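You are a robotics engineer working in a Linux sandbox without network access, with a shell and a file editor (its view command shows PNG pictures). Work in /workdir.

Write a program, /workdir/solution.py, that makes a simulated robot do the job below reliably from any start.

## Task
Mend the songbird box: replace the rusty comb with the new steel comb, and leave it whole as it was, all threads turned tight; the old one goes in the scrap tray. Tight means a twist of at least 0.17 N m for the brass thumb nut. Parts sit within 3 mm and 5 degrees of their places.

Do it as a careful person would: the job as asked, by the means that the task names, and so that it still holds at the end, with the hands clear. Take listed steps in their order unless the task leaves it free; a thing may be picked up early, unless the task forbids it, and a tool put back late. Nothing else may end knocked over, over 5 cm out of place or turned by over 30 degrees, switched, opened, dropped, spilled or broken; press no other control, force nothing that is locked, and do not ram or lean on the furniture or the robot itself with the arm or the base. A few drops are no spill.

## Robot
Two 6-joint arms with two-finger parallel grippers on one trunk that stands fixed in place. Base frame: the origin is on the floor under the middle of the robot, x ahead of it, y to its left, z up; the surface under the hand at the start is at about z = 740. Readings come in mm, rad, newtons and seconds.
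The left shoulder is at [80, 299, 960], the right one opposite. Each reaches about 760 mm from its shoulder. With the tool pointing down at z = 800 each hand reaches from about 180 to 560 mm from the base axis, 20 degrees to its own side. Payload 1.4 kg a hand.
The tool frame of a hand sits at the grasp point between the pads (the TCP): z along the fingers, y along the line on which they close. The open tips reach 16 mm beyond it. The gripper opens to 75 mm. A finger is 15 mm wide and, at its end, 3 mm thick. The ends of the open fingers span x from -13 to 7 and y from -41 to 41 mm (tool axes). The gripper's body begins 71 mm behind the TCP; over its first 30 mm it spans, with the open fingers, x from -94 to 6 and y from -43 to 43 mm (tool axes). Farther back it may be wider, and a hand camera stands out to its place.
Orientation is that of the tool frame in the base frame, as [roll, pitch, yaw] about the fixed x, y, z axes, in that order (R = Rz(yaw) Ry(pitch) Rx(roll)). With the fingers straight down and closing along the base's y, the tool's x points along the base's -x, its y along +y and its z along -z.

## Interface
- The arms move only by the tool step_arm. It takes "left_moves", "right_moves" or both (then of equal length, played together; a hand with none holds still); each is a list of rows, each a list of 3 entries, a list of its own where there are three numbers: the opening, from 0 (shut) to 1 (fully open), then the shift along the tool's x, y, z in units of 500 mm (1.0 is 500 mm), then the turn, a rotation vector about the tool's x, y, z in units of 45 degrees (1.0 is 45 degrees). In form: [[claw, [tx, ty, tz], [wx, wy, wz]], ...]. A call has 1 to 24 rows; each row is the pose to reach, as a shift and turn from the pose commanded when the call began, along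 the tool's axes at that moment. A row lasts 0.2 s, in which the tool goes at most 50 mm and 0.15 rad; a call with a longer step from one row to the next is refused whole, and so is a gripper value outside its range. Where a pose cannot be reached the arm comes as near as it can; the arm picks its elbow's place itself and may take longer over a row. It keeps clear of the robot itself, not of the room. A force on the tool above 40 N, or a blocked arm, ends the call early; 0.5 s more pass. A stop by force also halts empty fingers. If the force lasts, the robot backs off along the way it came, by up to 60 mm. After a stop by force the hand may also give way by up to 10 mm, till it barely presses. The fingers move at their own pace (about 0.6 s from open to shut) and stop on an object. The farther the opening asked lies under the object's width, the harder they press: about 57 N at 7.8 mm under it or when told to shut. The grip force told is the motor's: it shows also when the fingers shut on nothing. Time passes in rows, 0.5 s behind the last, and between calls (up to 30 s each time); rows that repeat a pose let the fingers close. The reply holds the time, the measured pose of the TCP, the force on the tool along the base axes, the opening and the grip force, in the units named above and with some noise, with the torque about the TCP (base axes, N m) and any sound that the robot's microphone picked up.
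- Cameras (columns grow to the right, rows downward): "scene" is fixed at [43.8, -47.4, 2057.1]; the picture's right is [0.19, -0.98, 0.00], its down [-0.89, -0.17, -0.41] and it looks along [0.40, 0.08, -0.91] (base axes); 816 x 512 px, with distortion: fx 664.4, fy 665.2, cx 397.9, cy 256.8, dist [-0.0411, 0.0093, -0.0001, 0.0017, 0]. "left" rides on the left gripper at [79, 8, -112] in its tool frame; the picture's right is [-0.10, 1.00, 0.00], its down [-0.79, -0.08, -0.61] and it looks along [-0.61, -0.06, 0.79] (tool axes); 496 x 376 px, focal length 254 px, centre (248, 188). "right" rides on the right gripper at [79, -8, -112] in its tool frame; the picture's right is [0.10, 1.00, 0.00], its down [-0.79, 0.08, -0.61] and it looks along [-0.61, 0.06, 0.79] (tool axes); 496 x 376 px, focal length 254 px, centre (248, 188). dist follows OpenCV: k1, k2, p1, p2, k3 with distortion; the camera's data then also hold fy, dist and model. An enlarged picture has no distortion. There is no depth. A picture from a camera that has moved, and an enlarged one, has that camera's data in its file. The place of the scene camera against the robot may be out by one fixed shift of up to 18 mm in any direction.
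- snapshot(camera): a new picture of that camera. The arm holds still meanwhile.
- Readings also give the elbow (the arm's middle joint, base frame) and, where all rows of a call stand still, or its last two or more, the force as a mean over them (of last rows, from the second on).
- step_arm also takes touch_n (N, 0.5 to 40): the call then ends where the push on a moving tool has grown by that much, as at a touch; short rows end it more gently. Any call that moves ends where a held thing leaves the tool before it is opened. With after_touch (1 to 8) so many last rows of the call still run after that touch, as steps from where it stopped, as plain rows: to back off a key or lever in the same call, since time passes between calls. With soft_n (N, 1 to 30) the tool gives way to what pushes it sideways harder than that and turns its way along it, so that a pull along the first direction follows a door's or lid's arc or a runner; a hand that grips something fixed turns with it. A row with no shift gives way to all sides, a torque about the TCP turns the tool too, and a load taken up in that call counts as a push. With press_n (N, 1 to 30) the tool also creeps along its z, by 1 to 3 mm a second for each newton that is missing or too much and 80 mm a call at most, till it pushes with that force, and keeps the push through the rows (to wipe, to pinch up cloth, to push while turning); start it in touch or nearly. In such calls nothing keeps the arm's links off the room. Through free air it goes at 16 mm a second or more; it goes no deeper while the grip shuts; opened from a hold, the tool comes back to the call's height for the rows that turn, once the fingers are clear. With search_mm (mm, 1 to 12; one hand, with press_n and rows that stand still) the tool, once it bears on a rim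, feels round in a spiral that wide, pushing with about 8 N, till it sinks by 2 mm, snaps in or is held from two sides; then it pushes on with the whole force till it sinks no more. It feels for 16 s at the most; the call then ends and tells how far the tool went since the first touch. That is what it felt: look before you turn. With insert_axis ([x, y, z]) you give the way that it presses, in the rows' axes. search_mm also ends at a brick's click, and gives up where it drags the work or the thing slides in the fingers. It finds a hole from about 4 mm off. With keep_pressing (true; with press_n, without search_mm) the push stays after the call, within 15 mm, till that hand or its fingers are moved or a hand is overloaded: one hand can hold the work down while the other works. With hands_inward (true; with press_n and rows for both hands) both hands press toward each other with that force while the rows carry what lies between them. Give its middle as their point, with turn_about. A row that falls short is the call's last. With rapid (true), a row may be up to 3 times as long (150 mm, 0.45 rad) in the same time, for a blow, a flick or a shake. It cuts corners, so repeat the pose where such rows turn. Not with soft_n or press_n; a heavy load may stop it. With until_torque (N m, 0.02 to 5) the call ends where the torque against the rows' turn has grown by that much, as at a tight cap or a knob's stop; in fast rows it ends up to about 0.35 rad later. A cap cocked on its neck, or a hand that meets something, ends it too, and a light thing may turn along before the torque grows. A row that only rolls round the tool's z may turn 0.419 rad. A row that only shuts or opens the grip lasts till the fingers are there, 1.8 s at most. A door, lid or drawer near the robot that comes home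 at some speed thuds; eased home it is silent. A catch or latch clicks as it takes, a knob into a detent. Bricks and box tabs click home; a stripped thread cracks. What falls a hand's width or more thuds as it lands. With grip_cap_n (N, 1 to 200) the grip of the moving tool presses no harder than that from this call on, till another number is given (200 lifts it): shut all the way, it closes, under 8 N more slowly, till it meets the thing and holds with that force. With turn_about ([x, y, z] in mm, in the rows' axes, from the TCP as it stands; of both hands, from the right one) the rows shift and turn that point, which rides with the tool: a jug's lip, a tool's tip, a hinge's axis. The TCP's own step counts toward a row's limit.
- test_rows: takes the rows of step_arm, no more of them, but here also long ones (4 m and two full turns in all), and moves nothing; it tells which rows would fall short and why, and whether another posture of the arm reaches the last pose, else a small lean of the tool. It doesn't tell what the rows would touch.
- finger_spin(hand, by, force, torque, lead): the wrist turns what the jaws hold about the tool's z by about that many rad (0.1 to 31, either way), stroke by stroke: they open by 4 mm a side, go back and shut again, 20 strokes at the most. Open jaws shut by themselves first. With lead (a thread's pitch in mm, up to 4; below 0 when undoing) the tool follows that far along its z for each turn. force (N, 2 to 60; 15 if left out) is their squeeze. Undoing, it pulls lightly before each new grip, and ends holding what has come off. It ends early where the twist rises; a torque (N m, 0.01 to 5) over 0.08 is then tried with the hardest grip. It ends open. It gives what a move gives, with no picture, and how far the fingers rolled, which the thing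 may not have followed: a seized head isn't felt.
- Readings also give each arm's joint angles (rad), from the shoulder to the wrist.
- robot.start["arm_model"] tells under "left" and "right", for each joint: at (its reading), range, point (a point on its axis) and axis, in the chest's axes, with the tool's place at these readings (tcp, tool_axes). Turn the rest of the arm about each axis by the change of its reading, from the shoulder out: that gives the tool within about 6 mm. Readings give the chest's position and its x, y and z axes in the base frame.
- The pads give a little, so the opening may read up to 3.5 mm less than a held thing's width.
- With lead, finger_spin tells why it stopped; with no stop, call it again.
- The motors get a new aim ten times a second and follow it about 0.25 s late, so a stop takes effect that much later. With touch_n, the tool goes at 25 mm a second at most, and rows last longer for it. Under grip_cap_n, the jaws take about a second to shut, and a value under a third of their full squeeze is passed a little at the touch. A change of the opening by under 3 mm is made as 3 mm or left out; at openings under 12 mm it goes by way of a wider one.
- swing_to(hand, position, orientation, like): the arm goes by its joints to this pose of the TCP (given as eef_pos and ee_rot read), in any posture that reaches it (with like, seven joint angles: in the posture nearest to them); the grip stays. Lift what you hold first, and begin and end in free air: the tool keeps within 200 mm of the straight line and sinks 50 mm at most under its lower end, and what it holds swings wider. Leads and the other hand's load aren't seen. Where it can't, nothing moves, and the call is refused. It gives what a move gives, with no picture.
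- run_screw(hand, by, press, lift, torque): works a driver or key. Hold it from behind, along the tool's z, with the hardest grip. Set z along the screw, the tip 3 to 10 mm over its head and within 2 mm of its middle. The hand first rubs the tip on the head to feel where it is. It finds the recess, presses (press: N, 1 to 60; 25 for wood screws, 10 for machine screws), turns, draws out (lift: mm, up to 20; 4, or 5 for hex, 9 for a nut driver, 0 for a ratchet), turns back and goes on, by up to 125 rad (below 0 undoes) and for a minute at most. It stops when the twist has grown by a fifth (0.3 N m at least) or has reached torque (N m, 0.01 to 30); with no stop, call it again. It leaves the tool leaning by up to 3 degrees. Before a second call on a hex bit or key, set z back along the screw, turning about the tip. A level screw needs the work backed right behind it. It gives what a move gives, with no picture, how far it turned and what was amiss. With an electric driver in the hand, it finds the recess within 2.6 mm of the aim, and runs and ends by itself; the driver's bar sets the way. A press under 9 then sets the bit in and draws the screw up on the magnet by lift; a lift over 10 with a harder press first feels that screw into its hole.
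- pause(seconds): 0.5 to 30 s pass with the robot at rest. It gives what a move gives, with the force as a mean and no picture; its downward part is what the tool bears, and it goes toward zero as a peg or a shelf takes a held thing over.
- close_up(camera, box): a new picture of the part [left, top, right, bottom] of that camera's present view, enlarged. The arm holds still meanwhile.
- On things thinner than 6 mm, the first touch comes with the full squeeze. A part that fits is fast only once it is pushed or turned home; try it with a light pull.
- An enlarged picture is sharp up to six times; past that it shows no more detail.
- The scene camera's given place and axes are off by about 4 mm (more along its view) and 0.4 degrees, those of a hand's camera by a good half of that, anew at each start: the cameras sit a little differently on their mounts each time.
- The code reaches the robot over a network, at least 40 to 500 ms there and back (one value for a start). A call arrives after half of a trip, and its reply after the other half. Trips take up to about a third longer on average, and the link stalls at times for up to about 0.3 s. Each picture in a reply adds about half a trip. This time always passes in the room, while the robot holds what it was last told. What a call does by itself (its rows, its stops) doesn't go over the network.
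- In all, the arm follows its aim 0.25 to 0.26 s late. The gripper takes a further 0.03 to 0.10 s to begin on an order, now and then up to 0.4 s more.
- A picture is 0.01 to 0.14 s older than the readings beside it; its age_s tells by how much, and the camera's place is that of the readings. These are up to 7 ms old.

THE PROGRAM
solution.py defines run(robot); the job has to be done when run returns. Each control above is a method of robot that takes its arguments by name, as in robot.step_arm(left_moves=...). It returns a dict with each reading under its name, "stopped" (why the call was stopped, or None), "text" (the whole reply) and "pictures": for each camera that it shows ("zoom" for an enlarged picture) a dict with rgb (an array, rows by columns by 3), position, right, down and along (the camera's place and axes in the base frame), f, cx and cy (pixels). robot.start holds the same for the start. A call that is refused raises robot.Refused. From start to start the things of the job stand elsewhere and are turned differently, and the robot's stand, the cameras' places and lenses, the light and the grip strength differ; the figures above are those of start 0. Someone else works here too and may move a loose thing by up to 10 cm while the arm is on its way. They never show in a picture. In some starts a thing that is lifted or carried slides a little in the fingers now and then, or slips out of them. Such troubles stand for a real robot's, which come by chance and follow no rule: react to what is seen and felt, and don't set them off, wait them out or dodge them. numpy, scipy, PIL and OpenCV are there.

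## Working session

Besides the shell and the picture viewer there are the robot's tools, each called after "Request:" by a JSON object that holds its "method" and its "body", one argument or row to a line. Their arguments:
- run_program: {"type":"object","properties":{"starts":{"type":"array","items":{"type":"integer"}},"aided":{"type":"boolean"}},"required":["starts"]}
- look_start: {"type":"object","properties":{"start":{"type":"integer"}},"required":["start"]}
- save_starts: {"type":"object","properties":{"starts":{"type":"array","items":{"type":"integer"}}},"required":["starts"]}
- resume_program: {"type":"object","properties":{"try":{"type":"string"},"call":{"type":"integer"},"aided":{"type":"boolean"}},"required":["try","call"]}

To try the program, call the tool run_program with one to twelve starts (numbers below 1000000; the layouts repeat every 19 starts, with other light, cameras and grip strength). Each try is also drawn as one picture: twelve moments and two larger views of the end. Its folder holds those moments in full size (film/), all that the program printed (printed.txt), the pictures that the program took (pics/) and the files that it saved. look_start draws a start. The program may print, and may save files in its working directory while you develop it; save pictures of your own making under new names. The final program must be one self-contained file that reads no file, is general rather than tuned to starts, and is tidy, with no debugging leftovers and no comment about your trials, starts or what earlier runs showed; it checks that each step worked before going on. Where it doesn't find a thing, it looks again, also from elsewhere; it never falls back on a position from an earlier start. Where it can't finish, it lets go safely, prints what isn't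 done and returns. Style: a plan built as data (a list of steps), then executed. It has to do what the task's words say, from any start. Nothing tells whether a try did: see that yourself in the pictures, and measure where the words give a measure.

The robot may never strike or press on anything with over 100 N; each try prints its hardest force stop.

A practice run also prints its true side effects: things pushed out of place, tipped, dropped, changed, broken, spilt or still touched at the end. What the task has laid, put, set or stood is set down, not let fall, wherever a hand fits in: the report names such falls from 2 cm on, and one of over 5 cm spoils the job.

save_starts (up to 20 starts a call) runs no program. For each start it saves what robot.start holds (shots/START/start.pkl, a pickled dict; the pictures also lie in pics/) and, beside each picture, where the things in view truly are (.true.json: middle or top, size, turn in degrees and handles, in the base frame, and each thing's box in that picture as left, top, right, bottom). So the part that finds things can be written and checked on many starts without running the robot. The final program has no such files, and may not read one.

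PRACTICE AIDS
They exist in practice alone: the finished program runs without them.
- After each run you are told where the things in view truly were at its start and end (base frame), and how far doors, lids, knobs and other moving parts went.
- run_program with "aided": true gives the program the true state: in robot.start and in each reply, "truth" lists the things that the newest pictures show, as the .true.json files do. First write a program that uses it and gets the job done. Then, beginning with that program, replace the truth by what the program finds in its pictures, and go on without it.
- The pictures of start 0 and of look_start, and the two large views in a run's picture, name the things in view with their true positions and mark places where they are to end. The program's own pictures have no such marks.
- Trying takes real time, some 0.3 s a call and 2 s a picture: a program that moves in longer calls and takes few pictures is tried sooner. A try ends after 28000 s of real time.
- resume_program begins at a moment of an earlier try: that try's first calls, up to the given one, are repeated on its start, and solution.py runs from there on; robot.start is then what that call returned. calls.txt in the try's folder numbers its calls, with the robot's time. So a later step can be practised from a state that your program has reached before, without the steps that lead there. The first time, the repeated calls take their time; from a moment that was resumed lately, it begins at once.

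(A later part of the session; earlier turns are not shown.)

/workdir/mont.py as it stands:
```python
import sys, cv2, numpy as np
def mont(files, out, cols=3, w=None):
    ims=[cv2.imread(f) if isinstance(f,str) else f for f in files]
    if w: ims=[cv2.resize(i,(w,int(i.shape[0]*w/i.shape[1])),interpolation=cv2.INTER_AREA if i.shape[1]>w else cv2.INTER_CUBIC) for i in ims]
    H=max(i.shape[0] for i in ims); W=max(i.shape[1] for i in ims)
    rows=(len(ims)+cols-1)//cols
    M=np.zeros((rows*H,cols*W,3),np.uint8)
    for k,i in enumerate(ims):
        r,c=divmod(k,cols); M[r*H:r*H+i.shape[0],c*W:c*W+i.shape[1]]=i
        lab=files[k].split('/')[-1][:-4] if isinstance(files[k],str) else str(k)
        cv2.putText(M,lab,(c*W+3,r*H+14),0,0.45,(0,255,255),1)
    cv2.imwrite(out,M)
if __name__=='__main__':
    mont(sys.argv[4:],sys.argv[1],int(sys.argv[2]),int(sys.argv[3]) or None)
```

```bash
cd /workdir && cat src/e_job.py
```

```text
# ---------------------------------------------------------------- moving among the things

def box_points(low, high, step=16):
    grid = np.meshgrid(*[np.linspace(a, b, int((b - a) / step) + 2) for a, b in zip(low, high)])
    return np.stack(grid, axis=-1).reshape(-1, 3)


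def hand_points(width):
    """Points that fill the hand: fingers, body and camera."""
    fingers = [a + share * (b - a) for body in gripper_bodies(width)[:4] for a in body for b in body for share in (0, 0.4)]
    return np.vstack([np.unique(np.round(fingers), axis=0), box_points((-94, -45, -190), (6, 45, -71), 24),
                      box_points((6, -20, -150), (105, 36, -92), 20)])


def about(point, cov):
    """A covariance for errors about a point, carried to the origin."""
    carry = adjoint(pose(point))
    return carry @ cov @ carry.T


class Job:
    def __init__(self, robot):
        self.robot, self.arm = robot, Arm(robot, "left")
        self.calibration = self.arm.calibration
        self.places = self.calibration.places
        self.seated = {name: part.seat for name, part in PARTS.items() if name != "steel comb"}
        self.loose = set()
        self.held, self.hold = None, None

    def where(self, name):
        return self.places["box"] @ self.seated[name] if name in self.seated else self.places[name]

    def clearance(self, hands, width=None, ignore=(), table=True):
        """The least gap between the hand, with what it holds, at these poses and the things around."""
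        points = hand_points(self.arm.opening if width is None else width)
        if self.held:
            points = np.vstack([points, apply(self.hold, box_points(PARTS[self.held].low, PARTS[self.held].high))])
        points = np.vstack([apply(hand, points) for hand in hands])
        return self.gap(points, ignore, table)

    def gap(self, points, ignore=(), table=True):
        gaps = [points[:, 2].min() - TABLE if table else 999.0]
        for name in {"box", "tray", *self.seated, *self.loose} - set(ignore):
            if name in self.seated or name in self.places:
                local = apply(inv(self.where(name)), points)
                bulk = {"box": BOX_BULK, "tray": TRAY_BULK}.get(name) or [(PARTS[name].low, PARTS[name].high)]
                gaps += [np.linalg.norm(local - np.clip(local, low, high), axis=1).min() for low, high in bulk]
        return min(gaps)

    def travel(self, goal):
        """Goes to a pose in free air, over whatever stands between."""
        arm, kinematics = self.arm, self.arm.kinematics
        ends = [arm.T, goal]
        for height in np.arange(min(T[2, 3] for T in ends), TABLE + 340, 15):
            first, last = (kinematics.inverse(arm.as_read(raised(T, max(0, height - T[2, 3]))))[0] for T in ends)
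            joints = np.linspace(first, last, int(np.abs((last - first) * [2, 2, 2, 1, 1, 1]).max() / 0.12) + 2)
            path = [kinematics.forward(q)[0] for q in joints]
            if self.clearance([T @ self.calibration.error(q) for T, q in zip(path, joints)]) > 22:
                break
        arm.glide(path + [arm.as_read(goal)], pace=40)
        self.check()

    def check(self):
        """Raises where the last move was stopped or lost what the hand held."""
        if self.held and abs(self.arm.width - PARTS[self.held].width) > 4:
            raise Trouble(f"the {self.held} slipped out of the fingers")
        if self.arm.stopped:
            raise Trouble(f"the arm was stopped: {self.arm.stopped}")

    # ------------------------------------------------------------ seeing

    def shape(self, name, without=None):
        if name != "box":
            return PARTS[name].shape
        outside = [n for n in self.seated if n in ("cover", "dome") or n == "bird" and "dome" not in self.seated]
        names, shape = (outside, BASE + POST) if "cover" in self.seated else (self.seated, BASE + POST + WORKS)
        return shape + [piece for n in names if n != without for piece in placed(PARTS[n].shape, self.seated[n])]

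    def pictures(self, name, focus=None, radius=55):
        """Views of a thing: a close-up of a small one; of a large one the whole picture and a close-up of focus."""
        arm = self.arm
        T, cov, _ = self.calibration.expect(name, arm.q, arm.reading)
        if name in PARTS and PARTS[name].radius < 60:
            part = PARTS[name]
            return [arm.close_up(apply(T, part.middle), part.radius + 6 + 2 * np.sqrt(cov[0, 0] + cov[1, 1]))]
        return [arm.view()] + ([] if focus is None else [arm.close_up(apply(T, focus), radius)])

    def sight(self, name, views, without=None):
        """Lays a thing's shape onto the views and, if it fits, corrects its place and the hand's."""
        arm = self.arm
        T, cov, H = self.calibration.expect(name, arm.q, arm.reading)
        others = [(PARTS[self.held].shape, self.hold)] if self.held else []
        if without:
            others.append((PARTS[without].shape, T @ self.seated[without]))
        fit = Fit(views, self.shape(name, without), T, cov, others)
        fit.good = fit.share > 0.36 and fit.count > 40
        if fit.good:
            self.calibration.learn(fit, H)
        return fit

    def look_at(self, name):
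        """Looks at a part where it is, on the box or off it."""
        if name in self.seated:
            fit = self.sight("box", self.pictures("box", apply(self.seated[name], (0, 0, PARTS[name].grip))))
        else:
            fit = self.sight(name, self.pictures(name))
        if not fit.good:
            raise Trouble(f"the {name} is not where it was")

    def inspect(self, views=None):
        """Measures how the held part sits in the fingers."""
        part = PARTS[self.held]
        views = views or [self.arm.view() if part.radius > 60 else
                          self.arm.close_up(apply(self.hold, part.middle), part.radius + 8)]
        carry = adjoint(inv(self.hold) @ pose((0, 0, 10)))
        fit, slid = (Fit(views, part.shape, self.hold, carry @ cov @ carry.T)
                     for cov in (spread((0.8, 0.5, 0.8), 0.35), spread((4, 1, 4), (1.5, 7, 1.5))))
        if slid.score > fit.score + 0.06 * slid.count:
            fit = slid
        if fit.share > 0.36:
            self.hold = fit.T
        return fit

    def learn_camera(self):
        """Finds where the hand's camera sits from the outline of the fingers."""
        arm = self.arm
        arm.set_opening(45)
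        views = [arm.view(bare=True), arm.view([160, 120, 336, 253], bare=True)]
        fit = Fit(views[:1], finger_outline(arm.width), np.eye(4), spread(2.5, 0.2))
        fit = Fit(views, finger_outline(arm.width), fit.T, spread(1.5, 0.2))
        arm.mount = inv(fit.T) @ arm.mount
        return fit

    @staticmethod
    def viewpoint(target, yaw, pitch, distance):
        """The hand's pose that shows the target clear of the fingers."""
        axes = tool((0, 0, 0), yaw, pitch)[:3, :3]
        return pose(np.array(target) - axes @ (distance * np.array([-0.36, -0.06, 0.93]) + [79, 8, -112]), axes)

    def survey_box(self):
        self.arm.set_opening(0)
        for yaw, pitch, distance in ((0, 15, 340), (-50, 15, 320), (0, 35, 330), (40, 20, 320)):
            self.travel(self.viewpoint(apply(self.places["box"], (0, 0, 70)), yaw, pitch, distance))
            self.sight("box", [self.arm.view()])

    # ------------------------------------------------------------ taking and setting down

    def approach(self, name, grasp):
        """Brings the open fingers down round a part, looking at it on the way."""
        arm, part = self.arm, PARTS[name]
        above = part.high[2] - part.floor
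        arm.opening = part.width + 13
        self.travel(raised(self.where(name) @ grasp, above + 35))
        self.look_at(name)
        arm.go(raised(self.where(name) @ grasp, above + 4), pace=15)
        self.look_at(name)
        arm.go(self.where(name) @ grasp, pace=8)
        self.check()
        self.look_at(name)
        arm.settle(self.where(name) @ grasp, within=1.2, tries=3)

    def grip(self, name):
        arm, part = self.arm, PARTS[name]
        arm.set_opening(0, grip_cap_n=part.squeeze)
        if abs(arm.width - part.width) > 2.5:
            raise Trouble(f"the fingers missed the {name}")

    def carry(self, name):
        """Notes that the part now goes with the hand."""
        part, hold = PARTS[name], inv(self.arm.T) @ self.where(name)
        pinch = apply(hold, (0, 0, part.grip))
        across = hold[:3, 1] if name.endswith(("comb", "bar")) else unit([0, 1, 0] - hold[1, 2] * hold[:3, 2])
        square = rot(np.cross(across, [0, np.sign(across[1]), 0]) / np.sinc(np.arccos(abs(across[1])) / np.pi))
        self.held, self.hold = name, pose(pinch * [1, 0, 1], square) @ pose(-pinch) @ hold
        self.seated.pop(name, None)
        self.loose.discard(name)

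    def draw_off(self, height):
        """Lifts the held part straight up; a pull grows by steps till the part comes."""
        arm, start = self.arm, self.arm.T
        for pull in range(12, 100, 8):
            arm.go(raised(start, pull), pace=4, rest=2)
            self.check()
            if arm.T[2, 3] - start[2, 3] > 5:
                break
        else:
            raise Trouble(f"the {self.held} does not come off")
        arm.go(raised(start, max(height, arm.T[2, 3] - start[2, 3])), pace=8)
        self.check()

    def take_off(self, name):
        part = PARTS[name]
        self.approach(name, part.grasp(part.yaw, part.pitch, along=part.along))
        self.grip(name)
        self.carry(name)
        self.draw_off(part.free + 15)
        self.inspect()

    def choose_grasp(self, name):
        """The most natural way to take a loose part that is within reach and clear of the things around."""
        part, place = PARTS[name], self.where(name)
        turns = range(0, 360, 15) if part.symmetry == 0 else (0, 180)
        options = [(3 * abs(bank) + 4 * abs(skew) + abs(pitch - part.pitch)
                    + (abs(wrap(heading(place) + turn)) / 5 if part.symmetry < 360 else 60 * (turn != 0)),
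                    part.yaw + turn + skew, pitch, bank)
                   for turn in turns for pitch in (part.pitch, 0, 22, 30, 36, 42) for bank in (0, -8, 8, -16, 16)
                   for skew in (0, -10, 10, -20, 20)]
        for _, yaw, pitch, bank in sorted(options):
            if abs(wrap(heading(place) + yaw)) < 150:
                grasp = part.grasp(yaw, pitch, bank)
                hands = [raised(place @ grasp, height) for height in (0, 45)]
                if min(map(self.arm.room, hands)) > 0.1 and self.clearance(hands, part.width + 13, [name], False) > 8:
                    return grasp
        raise Trouble(f"the {name} lies out of reach")

    def pick_up(self, name):
        self.approach(name, self.choose_grasp(name))
        self.grip(name)
        self.carry(name)
        self.draw_off(25)
        self.inspect()

    def lower(self, goal, lag=5.0, most=25.0):
        """Lowers the held part to the goal and on till something bears it; tells by how much it ends above it."""
        arm, hand = self.arm, goal @ inv(self.hold)
        for depth in np.arange(lag + 2, most + 1, 5):
            arm.go(raised(hand, -depth), pace=4, rest=2)
            self.check()
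            if arm.T[2, 3] - hand[2, 3] + depth > lag:
                break
        return arm.T[2, 3] - hand[2, 3]

    def let_go(self):
        """Eases off the push, opens and rises clear; gives the pose where the part was left."""
        arm, part = self.arm, PARTS[self.held]
        arm.glide([raised(arm.reading, -1)], pace=4)
        left = arm.T @ self.hold
        arm.set_opening(part.width + 11)
        self.held = None
        arm.go(raised(arm.T, part.high[2] - part.floor + 12), pace=8)
        return left

    def set_down(self, spot):
        name = self.held
        self.travel(raised(spot, 25) @ inv(self.hold))
        self.inspect()
        self.arm.go(raised(spot, 8) @ inv(self.hold), pace=8, rest=0)
        self.lower(spot)
        left = self.let_go()
        self.loose.add(name)
        self.calibration.place(name, level(*left[:2, 3], spot[2, 3], heading(left)), spread((4, 4, 0.2), (0.1, 0.1, 3)))
        self.look_at(name)

    def scrap(self):
        """Lays the held part in the scrap tray, its far end raised only if the hand can't reach otherwise."""
        arm, part, tray = self.arm, PARTS[self.held], self.places["tray"]
        yaw = np.arctan2(*(tray[:2, 3] - arm.kinematics.points[0, :2])[::-1]) / DEG
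        heel = pose((part.low[0], 0, 0))
        for tilt in range(0, 41, 4):
            spot = level(*tray[:2, 3], TABLE + TRAY_FLOOR, yaw) @ pose((0, -part.middle[1], 0))
            spot = spot @ heel @ pose(axes=rot([0, -tilt * DEG, 0])) @ inv(heel)
            if min(arm.room(raised(spot, height) @ inv(self.hold)) for height in (0, 45)) > 0.01:
                break
        self.travel(raised(spot, 45) @ inv(self.hold))
        self.inspect()
        arm.go(raised(spot, 8) @ inv(self.hold), pace=8, rest=0)
        self.lower(spot)
        name, left = self.held, self.let_go()
        self.loose.add(name)
        self.calibration.place(name, level(*left[:2, 3], TABLE + TRAY_FLOOR, heading(left)), spread((4, 4, 1), (1, 1, 3)))
        self.look_at(name)

    # ------------------------------------------------------------ fitting parts on the box

    def height_over(self, seat):
        return (inv(self.places["box"] @ seat) @ self.arm.T @ self.hold)[2, 3]

    def hand_over(self, seat, height):
        return raised(self.places["box"] @ seat, height) @ inv(self.hold)

    def line_up(self, seat):
        """Measures the box and the held part in the same pictures."""
        part = PARTS[self.held]
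        views = self.pictures("box", apply(seat, (0, 0, part.entry)), min(part.radius + 12, 60))
        self.inspect(views)
        if not self.sight("box", views).good:
            raise Trouble("the box is not where it was")

    def thread_on(self, seat, depth):
        """Feels the held part onto what takes it, till it is no higher than depth over its seat."""
        arm, part = self.arm, PARTS[self.held]
        self.travel(self.hand_over(seat, part.free + 16))
        self.line_up(seat)
        for attempt in range(3):
            arm.go(self.hand_over(seat, part.entry + 4), pace=8)
            self.check()
            self.line_up(seat)
            arm.settle(self.hand_over(seat, part.entry + 2.5), within=0.7, tries=4)
            for radius in (0, 0, 1.5, 2.5, 3.5, 5):
                height = self.height_over(seat)
                if height < depth:
                    return
                goal = arm.as_read(self.hand_over(seat, min(height, part.entry) - 7))
                if radius:
                    arm.send([pose(radius * np.array([np.cos(a), np.sin(a), 0])) @ goal for a in np.arange(11) * 0.75] + [goal] * 2)
                else:
                    arm.glide([goal], pace=2.5, rest=2)
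                self.check()
            if self.height_over(seat) < depth:
                return
        raise Trouble(f"the {self.held} does not go on")

    def seat_for_held(self, yaw=None):
        """The held part's seat, turned as its symmetry allows so that the hand faces along yaw."""
        part = PARTS[self.held]
        facing = -inv(self.hold)[:3, 0]
        turn = (part.yaw if yaw is None else yaw) - np.arctan2(facing[1], facing[0]) / DEG
        return part.seat @ level(0, 0, 0, turn - wrap(turn, part.symmetry) if part.symmetry else turn)

    def put_on(self):
        name, part, seat = self.held, PARTS[self.held], self.seat_for_held()
        self.thread_on(seat, part.entry - 4)
        self.arm.go(self.hand_over(seat, 2), pace=5, rest=0)
        self.lower(self.places["box"] @ seat)
        self.let_go()
        self.seated[name] = seat
        self.gauge(name)

    def gauge(self, name):
        """Measures how a part on the box sits beside its seat."""
        part = PARTS[name]
        views = self.pictures("box", apply(self.seated[name], part.middle), min(part.radius + 12, 60))
        box = self.sight("box", views, without=name)
        return Fit(views, part.shape, box.T @ self.seated[name], spread((1, 1, 1.5), (0.5, 0.5, 3)), [(self.shape("box", name), box.T)])

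    def click_on(self):
        arm, name, part, seat = self.arm, self.held, PARTS[self.held], self.seat_for_held()
        self.thread_on(seat, part.entry - 3)
        for push in range(8, 90, 6):
            arm.go(self.hand_over(seat, -push), pace=3, rest=2)
            self.check()
            log("height", self.height_over(seat))
            if "click" in arm.text:
                break
        self.let_go()
        self.seated[name] = seat
        self.gauge(name)

    # ------------------------------------------------------------ the nuts

    def nut_pose(self, name, yaw, rise=0.0):
        part = PARTS[name]
        return raised(self.places["box"] @ self.seated[name] @ part.grasp(yaw, part.pitch), rise)

    def swing(self, name):
        """The widest range of headings through which the hand can turn a nut."""
        yaws = [yaw for yaw in range(-100, 91, 5) if self.arm.room(self.nut_pose(name, yaw)) > 0.13]
        return yaws[0], yaws[-1]

    def arc(self, name, start, end, step, rise=0.0):
        """The rows that turn the hand about a nut's axis."""
        shares = np.linspace(0, 1, int(abs(end - start) / step) + 2)[1:]
        return [self.arm.as_read(self.nut_pose(name, start + share * (end - start), rise * share)) for share in shares]

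    def gauge_nut(self, name):
        """Measures how high a nut stands over its seat."""
        part = PARTS[name]
        views = self.pictures("box", apply(self.seated[name], part.middle), 45)
        box = self.sight("box", views, without=name)
        fit = Fit(views, part.shape, box.T @ self.seated[name], spread((0.2, 0.2, 1.2), 0.1), [(self.shape("box", name), box.T)])
        if not box.good or fit.share < 0.36:
            raise Trouble(f"the {name} is not on its stud")
        height = (inv(box.T @ part.seat) @ fit.T)[2, 3]
        self.seated[name] = raised(part.seat, height)
        return height

    def stroke(self, name, start, end):
        """Grips a nut, turns it, lets go and turns back."""
        arm, rise = self.arm, THREAD_PITCH * (end - start) / 360
        turn = self.arc(name, start, end, 20, rise)
        self.seated[name] = raised(self.seated[name], rise)
        back = self.arc(name, end, start, 24)
        arm.send([arm.aim, *turn, turn[-1], turn[-1], *back, back[-1]],
                 [0] * (len(turn) + 2) + [PARTS[name].width + 11] * (len(back) + 2), rapid=True, grip_cap_n=200)
        self.check()

    def unscrew(self, name):
        arm, part = self.arm, PARTS[name]
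        start, end = self.swing(name)
        self.approach(name, part.grasp(0, part.pitch))
        for here, there in ((0, end), (end, start)):
            arm.send(self.arc(name, here, there, 20) + [arm.as_read(self.nut_pose(name, there))], rapid=True)
            height = self.gauge_nut(name)
        for count in range(45):
            if height < 4.2:
                self.stroke(name, start, end)
                height = self.seated[name][2, 3] - part.seat[2, 3]
                if count % 3 == 0:
                    height = self.gauge_nut(name)
                continue
            turn = self.arc(name, start, end, 18)
            arm.send([arm.aim, *turn, turn[-1]], [0] * (len(turn) + 2), rapid=True)
            low = arm.T
            arm.go(raised(low, 12), pace=6, rest=2)
            if arm.T[2, 3] - low[2, 3] > 6:
                self.held, self.hold = name, inv(low) @ self.where(name)
                del self.seated[name]
                arm.go(raised(low, 25), pace=8)
                self.inspect()
                return
            back = self.arc(name, end, start, 24)
            arm.send([turn[-1]] * 3 + back + back[-1:], [0, 0] + [part.width + 11] * (len(back) + 2), rapid=True)
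            height = self.gauge_nut(name)
        raise Trouble(f"the {name} does not come off")

    def start_nut(self):
        """Sets the held nut on its stud and gives it its first turn."""
        arm, name, part = self.arm, self.held, PARTS[self.held]
        self.seated[name] = part.seat
        end, start = self.swing(name)
        del self.seated[name]
        seat = self.seat_for_held(start)
        self.thread_on(seat, 7.0)
        log("rests at", self.lower(self.places["box"] @ raised(seat, 4.5)) + 4.5)
        turn = [arm.as_read(self.hand_over(seat @ level(0, 0, 0, a), 0)) for a in np.linspace(0, end - start, 13)]
        arm.send(turn + turn[-1:], rapid=True)
        self.check()
        height = self.height_over(seat)
        log("after turn", height)
        self.held, self.seated[name] = None, raised(part.seat, height)
        back = self.arc(name, end, start, 24)
        level_off = arm.as_read(self.nut_pose(name, end))
        arm.send([level_off] * 3 + back + back[-1:], [0, 0] + [part.width + 11] * (len(back) + 2), rapid=True)
        self.gauge_nut(name)

    def run_down(self, name):
        end, start = self.swing(name)
        for count in range(25):
            if self.gauge_nut(name) < 0.9:
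                break
            self.stroke(name, start, end)
```

```bash
cd /workdir && cat src/z_dev.py e5.py dv.py fits.py lastpics.py; nproc; free -g
```

```text
import pickle, os, sys, time, traceback
np.set_printoptions(precision=2,suppress=True,linewidth=170)
SIX=np.array([1,1,1,DEG,DEG,DEG])
def realtime():
    open('.t','w').write('x'); return os.stat('.t').st_mtime
class Rec:
    "dev only: logs every call"
    def __init__(s,robot,n=0):
        s.r=robot; s.start=robot.start; s.Refused=robot.Refused
        s.L=[('start',{},s.strip(s.start),None)]; s.n=n; s.f=open('dbg.txt','w'); s.np=0; s.t0=realtime(); s.fits=[]; s.truth={}
        s.note(s.start)
    def note(s,r):
        if r.get('truth'): s.last_truth=r['truth']
        for t in r.get('truth') or []: s.truth[t['name']]=t
    def strip(s,r):
        d={k:v for k,v in r.items() if k!='pictures'}; d['pics']=r.get('pictures',{}); return d
    def __getattr__(s,name):
        def call(**kw):
            s.n+=1
            r=getattr(s.r,name)(**kw); s.note(r)
            s.L.append((name if name not in('snapshot','close_up') else 'snap',kw,s.strip(r),None))
            if 'left_eef_pos' in r:
                extra=[l for l in r['text'].split('\n') if not l.startswith(('left_','right_','chest','t:','left joints','right joints'))]
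                o={k:v for k,v in kw.items() if not k.endswith('_moves') and k not in('rapid','grip_cap_n')}
                s.log(f"#{s.n} {len(kw.get('left_moves',kw.get('right_moves',[])))}r {o or ''} t={r['t']:.0f} p={r['left_eef_pos']} F={np.round(r.get('left_mean force',r['left_contact_force']),1).tolist()} Tz={r['left_ft_torque'][2]} w={r['left_gripper_width']} {' | '.join(extra)}")
            else: s.np+=1
            return r
        return call
    def log(s,*a): print(*a,file=s.f,flush=True)
    def save(s):
        pickle.dump(s.L,open('log.pkl','wb')); pickle.dump(freeze(s.fits),open('fits.pkl','wb'))
def freeze(o,memo=None):
    memo={} if memo is None else memo
    if isinstance(o,Rec): return ('@robot',)
    if id(o) in memo: return memo[id(o)][0]
    if isinstance(o,dict):
        d={}; memo[id(o)]=(d,o); d.update({k:freeze(v,memo) for k,v in o.items() if k not in('reply','cache','tone')}); return d
    if isinstance(o,(list,tuple)): return type(o)(freeze(v,memo) for v in o)
    if globals().get(type(o).__name__) is type(o) and hasattr(o,'__dict__'):
        d={'@':type(o).__name__}; memo[id(o)]=(d,o); d['v']=freeze(o.__dict__,memo); return d
    return o
def thaw(o,robot=None,memo=None):
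    memo={} if memo is None else memo
    if isinstance(o,tuple) and len(o)==1 and isinstance(o[0],str) and o[0]=='@robot': return robot
    if id(o) in memo: return memo[id(o)]
    if isinstance(o,dict) and '@' in o:
        x=object.__new__(globals()[o['@']]); memo[id(o)]=x; x.__dict__.update(thaw(o['v'],robot,memo)); return x
    if isinstance(o,dict):
        d={}; memo[id(o)]=d; d.update({k:thaw(v,robot,memo) for k,v in o.items()}); return d
    if isinstance(o,(list,tuple)): return type(o)(thaw(v,robot,memo) for v in o)
    return o
REC=[None]
def log(*a): REC[0].log(*a)
_view=Arm.view
def _v(self,*a,**k):
    v=_view(self,*a,**k); v.index=REC[0].np-1; return v
def _wrapfit(cls,name):
    f=getattr(cls,name)
    def g(self,*a,**k):
        r=f(self,*a,**k); F=r
        if isinstance(F,Fit):
            what=a[0] if a and isinstance(a[0],str) else self.held
            log(f"  {name} {what} fit{len(REC[0].fits)} pic{[getattr(v,'index',-1) for v in F.views]} share={F.share:.2f} n={F.count} d={as_nudge(inv(F.guess)@F.T)/SIX}")
            REC[0].fits.append(dict(what=what,views=[(getattr(v,'index',-1),v.mount) for v in F.views],width=self.arm.width,shape=F.shape,others=F.others,guess=F.guess,prior=F.prior,T=F.T,hand=self.arm.T))
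        else: log(f"  {name} {[x for x in a if isinstance(x,(str,int,float))]} -> {r}")
        return r
    setattr(cls,name,g)
def dev_run(robot,steps,resume=None,wrap_names=()):
    Arm.view=_v
    for n in ('sight','inspect','learn_camera','gauge_nut','lower','swing',*wrap_names): _wrapfit(Job,n)
    first=0
    if resume:
        ck=pickle.load(open(f'/workdir/runs/{resume[0]}/ck_{resume[1]}.pkl','rb'))
        rec=REC[0]=Rec(robot,ck['n']); job=thaw(ck['job'],rec); first=resume[1]; rec.truth={**ck['truth'],**rec.truth}
    else:
        rec=REC[0]=Rec(robot); job=Job(rec)
    try:
        for i,(f,*args) in list(enumerate(steps))[first:]:
            pickle.dump(dict(n=rec.n,job=freeze(job),truth=rec.truth),open(f'ck_{i}.pkl','wb'))
            log(f"== step {i} at call {rec.n} real {realtime()-rec.t0:.0f}s: {f.__name__} {[a for a in args if isinstance(a,str)]}")
            f(job,*args)
        pickle.dump(dict(n=rec.n,job=freeze(job),truth=rec.truth),open(f'ck_{len(steps)}.pkl','wb'))
        log(f"== step {len(steps)} at call {rec.n} real {realtime()-rec.t0:.0f}s: end")
    except Exception:
        log(traceback.format_exc()); print(traceback.format_exc()[-600:])
    finally: rec.save()
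RESUME=("013_start0",26)
def begin(job):
    a=job.arm; b=job.robot.truth['songbird box']['centre']
    job.calibration.place('box',level(b[0],b[1],740),spread((3,3,0.3),(0.03,0.03,1)))
    a.go(tool((330,400,1000)),tool((330,480,900))); job.learn_camera(); a.go(tool((330,400,1000)))
    job.survey_box()
    t=job.robot.truth['scrap tray']; job.calibration.place('tray',level(*t['centre'][:2],740,t['yaw']+90),spread(1,1))
def park(job,x,y,yaw): job.set_down(level(x,y,740,yaw))
def to_tray(job):
    T=job.places['tray']; a=job.arm
    hy=np.degrees(np.arctan2(T[1,3]-299,T[0,3]-80))
    for yaw in (hy,hy-20,hy-40,hy-60):
        spot=level(*T[:2,3],744,yaw)@pose((-10,12,0)); log('room',yaw,a.room(spot@inv(job.hold)))
    job.set_down(level(400,450,740,0))
def views(job):
    a=job.arm; a.set_opening(0)
    for y,p,d in ((0,13,190),(-80,13,190),(0,40,190)):
        job.travel(job.viewpoint(apply(job.places['box'],(0,56,55)),y,p,d)); job.sight('box',job.pictures('box',(0,56,55),35))
def see_comb(job):
    t=job.robot.truth['steel comb']; job.loose.add('steel comb')
    job.calibration.place('steel comb',level(*t['centre'][:2],t['foot_top_z'][0],t['yaw']+90)@pose((0,11.7,0)),spread((2,2,1),(1,1,2)))
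def probe(job,name):
    a=job.arm; end,start=job.swing(name)
    for k in range(4):
        a.set_opening(0)
        for y in range(start-20,end-1,-20):
            a.send(job.arc(name,y+20,y,5)+[a.as_read(job.nut_pose(name,y))]*3)
            lag=as_nudge(inv(job.places['box']@job.seated[name]@PARTS[name].grasp(y,13))@a.T)[5]/DEG
            log('   yaw',y,'lag',round(lag,1),a.reply['left_ft_torque'])
            if abs(lag)>4 or abs(a.reply['left_ft_torque'][2])>0.25: break
        else:
            a.set_opening(34); a.send(job.arc(name,y,start,24)+[a.as_read(job.nut_pose(name,start))],rapid=True); job.gauge_nut(name); continue
        break
def probe2(job,name):
    a=job.arm; end,start=job.swing(name); y0=-30
    for k in range(2):
        for y in range(y0-10,end-1,-10):
            a.send(job.arc(name,y+10,y,5)+[a.as_read(job.nut_pose(name,y))]*4)
            lag=as_nudge(inv(job.places['box']@job.seated[name]@PARTS[name].grasp(y,13))@a.T)[5]/DEG
            log('   yaw',y,'lag',round(lag,1),a.reply['left_ft_torque'])
            if 'heard' in a.text or a.stopped or abs(lag)>12: a.view(); return
        a.glide([a.reading]); a.set_opening(34); a.send(job.arc(name,y,0,24)+[a.as_read(job.nut_pose(name,0))],rapid=True); job.gauge_nut(name); y0=0
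        log([(t['centre'],t['yaw']) for t in job.robot.last_truth if t['name'] in('brass thumb nut','songbird box')]); a.set_opening(0)
def probe3(job,name):
    a=job.arm; end,start=job.swing(name)
    def truth():
        a.close_up((0,0,10),18); return [t['yaw'] for t in job.robot.last_truth if t['name']=='brass thumb nut' and t['centre'][2]>800]
    def sweep(y0,y1,step):
        a.set_opening(0); log('grip',truth())
        for y in range(y0+step,y1+step,step):
            a.send(job.arc(name,y-step,y,3)+[a.as_read(job.nut_pose(name,y))]*3)
            lag=as_nudge(inv(job.places['box']@job.seated[name]@PARTS[name].grasp(y,13))@a.T)[5]/DEG
            log('   yaw',y,'lag',round(lag,1),a.reply['left_ft_torque'][2],a.width,truth(),'HEARD' if 'heard' in a.text else '')
    def back(y0,y1):
        a.glide([a.reading]); a.set_opening(34); a.send(job.arc(name,y0,y1,24)+[a.as_read(job.nut_pose(name,y1))],rapid=True); job.gauge_nut(name)
    sweep(-30,60,10); sweep(60,-90,-10); back(-90,60); sweep(60,-30,-10); sweep(-30,60,10)
STEPS=[(begin,),(Job.take_off,'dome'),(park,290,230,0),(Job.take_off,'bird'),(park,290,400,60),(Job.take_off,'cover'),(park,300,40,-30),
  (Job.unscrew,'near nut'),(park,400,300,-60),(Job.unscrew,'far nut'),(park,400,360,-60),(Job.take_off,'bar'),(park,340,480,30),(Job.take_off,'rusty comb'),(Job.scrap,),
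  (see_comb,),(Job.pick_up,'steel comb'),(park,400,460,0),(Job.pick_up,'steel comb'),(Job.put_on,),(Job.pick_up,'bar'),(Job.put_on,),
  (Job.pick_up,'far nut'),(Job.start_nut,),(Job.run_down,'far nut'),(probe,'far nut'),(probe3,'far nut')]
def run(robot): dev_run(robot,STEPS,RESUME,('gauge',))
"dev helpers on top of src/"
import glob,pickle,json,time
for _f in sorted(glob.glob('/workdir/src/[a-y]_*.py')): exec(compile(open(_f).read(),_f,'exec'))
from mont import mont
np.set_printoptions(precision=2,suppress=True,linewidth=170)
def bright(im,g=0.55): return (255*(im/255.)**g).astype(np.uint8)
def campose(p): return pose(p['position'],Rotation.from_matrix(np.array([p['right'],p['down'],p['along']]).T).as_matrix())
def readpose(r,side='left'): return pose(r[side+'_eef_pos'],Rotation.from_euler('xyz',r[side+'_ee_rot']).as_matrix())
def overlay(view,items,k=2,others=(),im=None,gap=3):
    if im is None:
        im=bright(view.rgb[:,:,::-1]); im=np.where(view.free[...,None]>0,im,im*0.7+[40,0,0]).astype(np.uint8)
        im=cv2.resize(im,None,fx=k,fy=k,interpolation=cv2.INTER_CUBIC)
    cols=[(0,255,0),(0,0,255),(255,255,0),(255,0,255),(0,255,255),(255,128,0)]
    for i,(shape,T) in enumerate(items):
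        m=Marks(view,shape,T,list(others),gap)
        for u in view.pixels(apply(T,m.points)):
            u=np.round((u+0.5)*k-0.5).astype(int)
            if 0<=u[1]<im.shape[0] and 0<=u[0]<im.shape[1]: im[u[1],u[0]]=cols[i%6]
            if k>1: cv2.circle(im,tuple(u),1,cols[i%6],-1) if k>2 else None
    return im
def shots(run):
    L=pickle.load(open(f'/workdir/runs/{run}/log.pkl','rb')); S=[]
    for l in L:
        if 'left_eef_pos' in l[2]: last=l[2]
        if l[0] in('snap','zoom'): S.append((list(l[2]['pics'].values())[0],last,l))
    return L[0][2],S
def fingers(w):
    out=[]
    for s in(-1,1):
        P=np.array([[7,0,16],[7,2,16],[-9,0,16],[7,4,-5],[-25,0,-5],[-50,0,-35],[-94,0,-66],[7,0,-66],[7,25,-66],[7,24,-55],[-94,25,-66]],float)
        P[:,1]=s*(P[:,1]+w/2); out.append(P)
    out.append(np.array([[8,w/2-34,-64],[8,w/2+27,-64],[8,w/2+27,-85],[8,w/2-34,-85],[-30,w/2-34,-64],[-30,w/2+27,-64]],float))
    out.append(np.array([[8,-46,-72],[8,46,-72],[8,46,-120],[8,-46,-120]],float))
    return out
def paramfit(data,make,par,free,rounds=(4,3,2,2),pose_sigma=(5,3),show=True,par_sigma=3):
    """data: list of (view,key,arg,others); poses dict key->T given as par['_T']; make(par,arg)->shape"""
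    from scipy.spatial import cKDTree
    Ts=par['_T']; keys=list(Ts); T0=dict(Ts); p0=np.array([par[k] for k in free],float)
    def dense(view,shape,T,step):
        eye=apply(inv(T),view.mount[:3,3])
        return [e[0] for part in shape for e in part.edges(eye,step)]
    for reach in rounds:
        Js=[];offs=[];ws=[]
        for view,key,arg,others in data:
            T=Ts[key]; shape=make(par,arg); m=Marks(view,shape,T,others,3)
            if len(m.points)<3: continue
            off,w,rates=m.measure(T,reach)
            J=np.zeros((len(off),len(free)+6*len(keys))); i=len(free)+6*keys.index(key); J[:,i:i+6]=rates
            px=view.pixels(apply(T,m.points))
            def dist(shape):
                E=dense(view,shape,T,0.1); out=np.zeros(len(px))
                for e in np.unique(m.edge_of):
                    if e>=len(E): continue
                    sel=m.edge_of==e; u=view.pixels(apply(T,E[e])); nn=cKDTree(u).query(px[sel])[1]
                    out[sel]=((u[nn]-px[sel])*m.normal[sel]).sum(1)
                return out
            d0=dist(shape)
            for j,k in enumerate(free):
                J[:,j]=np.clip((dist(make({**par,k:par[k]+0.1},arg))-d0)/0.1,-40,40)
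            Js.append(J);offs.append(off);ws.append(w)
        J=np.vstack(Js);off=np.concatenate(offs);w0=np.concatenate(ws)
        P=np.r_[np.full(len(free),1/par_sigma**2),np.tile(np.diag(np.linalg.inv(spread(*pose_sigma))),len(keys))]
        away=np.r_[[par[k] for k in free]-p0,np.concatenate([as_nudge(inv(T0[k])@Ts[k]) for k in keys])]
        x=np.zeros(J.shape[1])
        for _ in range(8):
            miss=off-J@x; w=0.3*w0/(1+(miss/(0.35*reach))**2)**2
            I=J.T@(J*w[:,None])+np.diag(P); x=np.linalg.solve(I,J.T@(w*off)-P*away)
        for j,k in enumerate(free): par[k]+=x[j]
        for i,k in enumerate(keys): Ts[k]=Ts[k]@nudge(x[len(free)+6*i:len(free)+6*i+6])
    sd=np.sqrt(np.diag(np.linalg.inv(I)))
    if show: print('share',round((w0*np.exp(-(miss/0.8)**2)).mean(),2),' '.join(f'{k}={par[k]:.2f}({sd[j]:.2f})' for j,k in enumerate(free)))
    return par
"fits.py RUN '[fit numbers]' cols width : overlays of logged fits (green = result, red = guess)"
import sys
from dv import *
exec(open('src/z_dev.py').read())
def load(run):
    st,S=shots(run); return S,thaw(pickle.load(open(f'runs/{run}/fits.pkl','rb')))
def views_of(S,f): return [View(S[i][0],M,gripper_bodies(f['width'])) for i,M in f['views']]
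if __name__=='__main__':
    S,F=load(sys.argv[1]); ims=[]
    for k in eval(sys.argv[2]):
        f=F[k]
        for v in views_of(S,f)[-1 if len(sys.argv)>5 else 0:]:
            im=overlay(v,[(f['shape'],f['T'])],k=3,others=f['others'],gap=4); cv2.putText(im,f"fit {k} {f['what']}",(90,40),0,1.2,(255,255,255),2); ims.append(im)
    mont(ims,'v/a.png',int(sys.argv[3]),int(sys.argv[4]))
import sys
from dv import *
run=sys.argv[1]; sel=eval(sys.argv[2]); cols=int(sys.argv[3]) if len(sys.argv)>3 else 4
st,S=shots(run)
idx=list(range(len(S)))
idx=idx[sel] if isinstance(sel,slice) else [idx[i] for i in sel]
ims=[]
for i in idx:
    im=bright(S[i][0]['rgb'][:,:,::-1]).copy(); cv2.putText(im,f'pic {i}',(40,14),0,0.5,(255,255,255),1); ims.append(im)
mont(ims,'v/a.png',cols,int(sys.argv[4]) if len(sys.argv)>4 else None); print(len(S))
2
               total        used        free      shared  buff/cache   available
Mem:               3           0           3           0           0           3
Swap:              0           0           0
```

```bash
cd /workdir && ls runs && sed -n '/== step 22/,$p' runs/013_start0/dbg.txt | cut -c1-220 | head -150
```

```text
002_start0
004_start0
005_start0
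005_start1
005_start4
005_start9
006_start0
007_start0
008_start0
009_start0
010_start0
011_start0
012_start0
013_start0
014_start0
015_start0
== step 22 at call 321 real 168s: pick_up ['far nut']
#322 18r  t=558 p=[394.4, 363.5, 807.2] F=[-0.1, -0.9, 0.7] Tz=0.01 w=35.9 
  sight far nut fit32 pic[35] share=0.83 n=329 d=[-1.51  0.35  0.99  0.03  0.06  0.01]
#324 4r  t=560 p=[394.0, 363.6, 777.4] F=[-0.1, 0.3, 0.7] Tz=0.06 w=35.9 
  sight far nut fit33 pic[36] share=0.83 n=359 d=[-0.21 -0.02 -0.   -0.03  0.07  0.  ]
#326 4r  t=562 p=[394.5, 364.2, 761.7] F=[0.2, 0.1, 1.0] Tz=0.0 w=35.9 
  sight far nut fit34 pic[37] share=0.84 n=367 d=[-0.12  0.02 -0.28 -0.02  0.09 -0.  ]
#328 2r  t=564 p=[394.9, 364.2, 759.6] F=[-0.4, 0.3, -0.3] Tz=0.0 w=35.9 
#329 2r  t=565 p=[393.3, 363.8, 757.5] F=[2.4, 0.5, -0.8] Tz=0.01 w=35.9 
#330 3r  t=566 p=[393.6, 363.6, 757.4] F=[0.4, -0.2, 0.2] Tz=-0.01 w=23.7 
#331 6r  t=568 p=[392.5, 363.2, 766.6] F=[1.0, -0.2, -2.4] Tz=0.01 w=23.7 
#332 3r  t=569 p=[391.1, 363.5, 779.0] F=[-1.5, -0.5, -1.6] Tz=0.02 w=23.7 
  inspect far nut fit35 pic[38] share=0.89 n=218 d=[0.15 0.4  0.02 0.08 0.12 0.  ]
== step 23 at call 333 real 186s: start_nut []
  swing ['far nut'] -> (-100, 90)
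#334 24r  t=576 p=[549.9, 239.1, 855.7] F=[-5.6, 1.0, -1.7] Tz=-0.02 w=23.7 
#335 2r  t=577 p=[550.6, 238.9, 849.3] F=[-7.3, 0.0, -1.2] Tz=-0.01 w=23.7 
  inspect far nut fit36 pic[39, 40] share=0.88 n=222 d=[ 0.25  0.37 -0.43 -0.01  0.01 -0.  ]
  sight box fit37 pic[39, 40] share=0.49 n=1570 d=[ 0.41 -0.72  0.23 -0.29 -0.06 -0.29]
#338 3r  t=579 p=[551.5, 238.9, 837.4] F=[0.1, -0.4, 0.6] Tz=-0.04 w=23.7 
  inspect far nut fit38 pic[41, 42] share=0.85 n=250 d=[ 0.07  0.12 -0.16  0.01  0.01 -0.  ]
  sight box fit39 pic[41, 42] share=0.52 n=1527 d=[ 0.05  0.09 -0.03 -0.01 -0.14 -0.02]
#341 2r  t=581 p=[551.9, 239.2, 835.4] F=[-1.2, 1.5, 0.5] Tz=0.07 w=23.7 
#342 2r  t=582 p=[550.2, 239.2, 832.4] F=[-0.4, -0.2, -0.7] Tz=-0.05 w=23.7 
#343 2r  t=584 p=[551.9, 239.5, 833.9] F=[-2.2, 0.2, 0.8] Tz=0.02 w=23.7 
#344 6r  t=586 p=[551.8, 238.7, 825.5] F=[-1.2, 0.5, 0.0] Tz=-0.03 w=23.7 
#345 4r  t=587 p=[551.9, 239.0, 825.3] F=[1.5, -0.2, 2.4] Tz=-0.02 w=23.7 
  lower [] -> 0.028506746010975803
rests at 4.528506746010976
#346 14r  t=590 p=[562.9, 243.0, 825.2] F=[-0.5, 0.0, 1.0] Tz=0.04 w=23.7 
after turn 4.624266446339188
#347 12r  t=594 p=[551.3, 239.7, 827.5] F=[8.5, -1.4, 0.3] Tz=-0.05 w=34.4 
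  sight box fit40 pic[43, 44] share=0.50 n=1508 d=[ 0.93  1.22  0.46  0.02 -0.    0.03]
  gauge_nut ['far nut'] -> 4.088325167501495
== step 24 at call 349 real 224s: run_down ['far nut']
  swing ['far nut'] -> (-100, 90)
  sight box fit41 pic[45, 46] share=0.50 n=1478 d=[-0.02  0.04 -0.08  0.03  0.03 -0.07]
  gauge_nut ['far nut'] -> 4.167134110279626
#352 22r  t=601 p=[551.3, 241.2, 826.0] F=[-2.2, -0.6, -0.2] Tz=-0.01 w=34.8 
  sight box fit42 pic[47, 48] share=0.50 n=1478 d=[-0.29  0.   -0.18 -0.04  0.01  0.02]
  gauge_nut ['far nut'] -> 3.1162582943159443
#355 22r  t=608 p=[552.3, 240.2, 825.9] F=[-0.8, 0.4, 0.1] Tz=0.01 w=34.4 
  sight box fit43 pic[49, 50] share=0.50 n=1474 d=[-0.13  0.06 -0.2  -0.01  0.04  0.11]
  gauge_nut ['far nut'] -> 2.8699337046506734
#358 22r  t=614 p=[551.6, 240.2, 825.6] F=[-0.7, 0.0, 0.4] Tz=-0.02 w=34.0 
  sight box fit44 pic[51, 52] share=0.50 n=1476 d=[-0.12  0.06 -0.14 -0.01  0.02  0.04]
  gauge_nut ['far nut'] -> 2.6877869924399675
#361 22r  t=621 p=[552.0, 240.6, 824.8] F=[2.2, -1.5, -0.1] Tz=-0.01 w=34.4 
  sight box fit45 pic[53, 54] share=0.50 n=1482 d=[ 0.13  0.09  0.1  -0.03  0.    0.02]
  gauge_nut ['far nut'] -> 2.398123934001397
#364 22r  t=627 p=[551.6, 240.3, 824.6] F=[-3.1, 0.1, 0.4] Tz=-0.01 w=34.8 
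  sight box fit46 pic[55, 56] share=0.50 n=1492 d=[ 0.02 -0.01 -0.02 -0.02  0.01  0.08]
  gauge_nut ['far nut'] -> 1.9197792765296455
#367 22r  t=634 p=[551.7, 240.7, 824.5] F=[-3.7, 1.1, -0.2] Tz=-0.01 w=34.4 
  sight box fit47 pic[57, 58] share=0.51 n=1488 d=[-0.11 -0.21 -0.25 -0.04  0.04  0.07]
  gauge_nut ['far nut'] -> 1.5387057963730904
#370 22r  t=640 p=[551.9, 240.4, 824.4] F=[-3.8, 0.2, 0.4] Tz=0.01 w=34.0 
  sight box fit48 pic[59, 60] share=0.51 n=1503 d=[ 0.25 -0.15 -0.08 -0.03 -0.01  0.07]
  gauge_nut ['far nut'] -> 1.216468871378865
#373 22r  t=647 p=[551.3, 241.5, 823.4] F=[-11.4, 1.9, 0.1] Tz=-0.06 w=34.4 
  sight box fit49 pic[61, 62] share=0.46 n=1487 d=[-0.51 -0.03 -0.13 -0.02  0.17  0.01]
  gauge_nut ['far nut'] -> 0.5761618516734224
== step 25 at call 375 real 302s: probe ['far nut']
  swing ['far nut'] -> (-100, 90)
#376 3r  t=650 p=[552.2, 241.0, 823.8] F=[-0.8, -0.1, 0.0] Tz=-0.01 w=23.7 
#377 8r  t=652 p=[551.9, 242.7, 823.6] F=[0.4, -0.7, 0.6] Tz=0.06 w=23.7 
   yaw 70 lag -0.3 [0.03, 0.05, 0.06]
#378 8r  t=654 p=[552.0, 244.4, 823.4] F=[7.1, -1.4, 1.4] Tz=-0.03 w=23.7 
   yaw 50 lag -0.2 [0.05, 0.09, -0.03]
#379 8r  t=656 p=[552.8, 245.7, 823.4] F=[0.5, -0.4, 1.1] Tz=0.03 w=23.7 
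   yaw 30 lag -0.1 [0.05, 0.09, 0.03]
#380 8r  t=659 p=[554.5, 246.8, 823.1] F=[-1.3, -0.1, 0.8] Tz=0.04 w=23.7 
   yaw 10 lag -0.4 [0.02, 0.05, 0.04]
#381 8r  t=661 p=[556.1, 246.9, 823.0] F=[2.5, -0.3, 1.7] Tz=0.03 w=23.7 
   yaw -10 lag -0.5 [-0.04, -0.03, 0.03]
#382 8r  t=664 p=[558.1, 246.9, 823.1] F=[2.3, -0.1, 1.3] Tz=0.02 w=23.7 
   yaw -30 lag -0.6 [-0.07, -0.04, 0.02]
#383 8r  t=666 p=[559.8, 246.0, 822.9] F=[1.0, -0.2, 0.8] Tz=0.01 w=23.7 
   yaw -50 lag -0.4 [-0.03, -0.11, 0.01]
#384 8r  t=668 p=[561.4, 245.0, 822.9] F=[-1.9, 0.4, 0.3] Tz=0.1 w=23.7 
   yaw -70 lag -0.6 [-0.05, 0.23, 0.1]
#385 8r  t=670 p=[562.2, 243.3, 822.6] F=[1.4, 0.1, 1.0] Tz=0.04 w=23.7 
   yaw -90 lag -0.8 [-0.05, 0.14, 0.04]
#386 3r  t=672 p=[561.0, 243.2, 820.3] F=[1.0, 0.2, -0.0] Tz=0.06 w=33.7 
#387 9r  t=674 p=[551.4, 239.2, 823.5] F=[7.6, -1.2, 1.0] Tz=-0.02 w=33.7 
  sight box fit50 pic[63, 64] share=0.51 n=1524 d=[ 0.27  1.72 -1.29  0.55  0.18  0.16]
  gauge_nut ['far nut'] -> 1.0992899368549658
#390 3r  t=677 p=[552.1, 239.5, 822.6] F=[3.1, -0.7, 0.4] Tz=-0.01 w=23.7 
#391 8r  t=679 p=[551.4, 241.3, 822.6] F=[-0.8, -0.0, 0.1] Tz=0.01 w=23.7 
   yaw 70 lag -0.4 [-0.07, -0.15, 0.01]
#392 8r  t=682 p=[551.2, 243.2, 822.6] F=[2.7, -0.7, 0.8] Tz=0.01 w=23.7 
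   yaw 50 lag -0.1 [0.01, 0.19, 0.01]
#393 8r  t=684 p=[551.5, 245.7, 822.4] F=[-2.4, 0.0, 0.4] Tz=0.01 w=23.7 
   yaw 30 lag -0.2 [-0.11, -0.02, 0.01]
#394 8r  t=686 p=[552.8, 246.7, 822.3] F=[1.0, -0.2, 1.1] Tz=0.03 w=23.7 
   yaw 10 lag -0.3 [0.01, 0.0, 0.03]
#395 8r  t=689 p=[555.0, 247.7, 822.2] F=[-2.6, 0.2, 0.6] Tz=0.03 w=23.7 
   yaw -10 lag -0.4 [0.1, 0.02, 0.03]
#396 8r  t=691 p=[556.6, 247.4, 822.2] F=[3.6, -0.2, 1.2] Tz=0.05 w=23.7 
   yaw -30 lag -0.7 [-0.13, 0.07, 0.05]
#397 8r  t=693 p=[558.9, 248.0, 822.0] F=[-1.7, 0.1, 0.4] Tz=0.03 w=23.7 
   yaw -50 lag -0.5 [-0.01, 0.13, 0.03]
#398 8r  t=696 p=[560.8, 246.4, 821.9] F=[-3.1, 0.4, -0.3] Tz=0.01 w=23.7 
   yaw -70 lag -0.4 [-0.01, 0.27, 0.01]
#399 8r  t=698 p=[562.2, 244.5, 822.0] F=[-5.0, 0.8, -0.1] Tz=0.03 w=23.7 
   yaw -90 lag -0.6 [0.04, 0.26, 0.03]
#400 3r  t=699 p=[563.0, 243.1, 822.4] F=[0.1, 0.0, 0.1] Tz=0.04 w=33.7 
#401 9r  t=702 p=[552.3, 240.6, 824.5] F=[3.2, -0.1, 0.5] Tz=0.03 w=33.7 
  sight box fit51 pic[65, 66] share=0.53 n=1505 d=[ 0.43  1.52 -1.2   0.24  0.24  0.29]
  gauge_nut ['far nut'] -> 1.0807801133382213
#404 3r  t=704 p=[552.2, 240.3, 823.5] F=[2.6, -0.7, 0.4] Tz=-0.04 w=23.7 
#405 8r  t=707 p=[551.7, 242.2, 823.2] F=[0.7, -0.6, 1.2] Tz=0.06 w=23.7 
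   yaw 70 lag -0.2 [-0.02, -0.1, 0.06]
#406 8r  t=709 p=[551.4, 244.0, 823.2] F=[2.1, -1.0, 1.4] Tz=0.0 w=23.7 
   yaw 50 lag -0.1 [0.02, 0.05, 0.0]
#407 8r  t=711 p=[552.0, 245.1, 823.0] F=[2.3, -0.5, 1.3] Tz=0.0 w=23.7 
   yaw 30 lag -0.1 [0.0, 0.1, 0.0]
#408 8r  t=714 p=[553.5, 246.8, 822.9] F=[1.0, -0.5, 1.2] Tz=0.07 w=23.7 
   yaw 10 lag -0.3 [0.03, 0.07, 0.07]
#409 8r  t=716 p=[555.1, 247.2, 823.0] F=[-2.6, -0.2, 0.3] Tz=0.12 w=23.7 
   yaw -10 lag -0.9 [0.04, 0.03, 0.12]
#410 8r  t=718 p=[557.4, 247.1, 822.5] F=[-2.1, -0.3, 0.2] Tz=0.27 w=23.7 
   yaw -30 lag -1.7 [0.1, -0.1, 0.27]
== step 26 at call 410 real 421s: end
```

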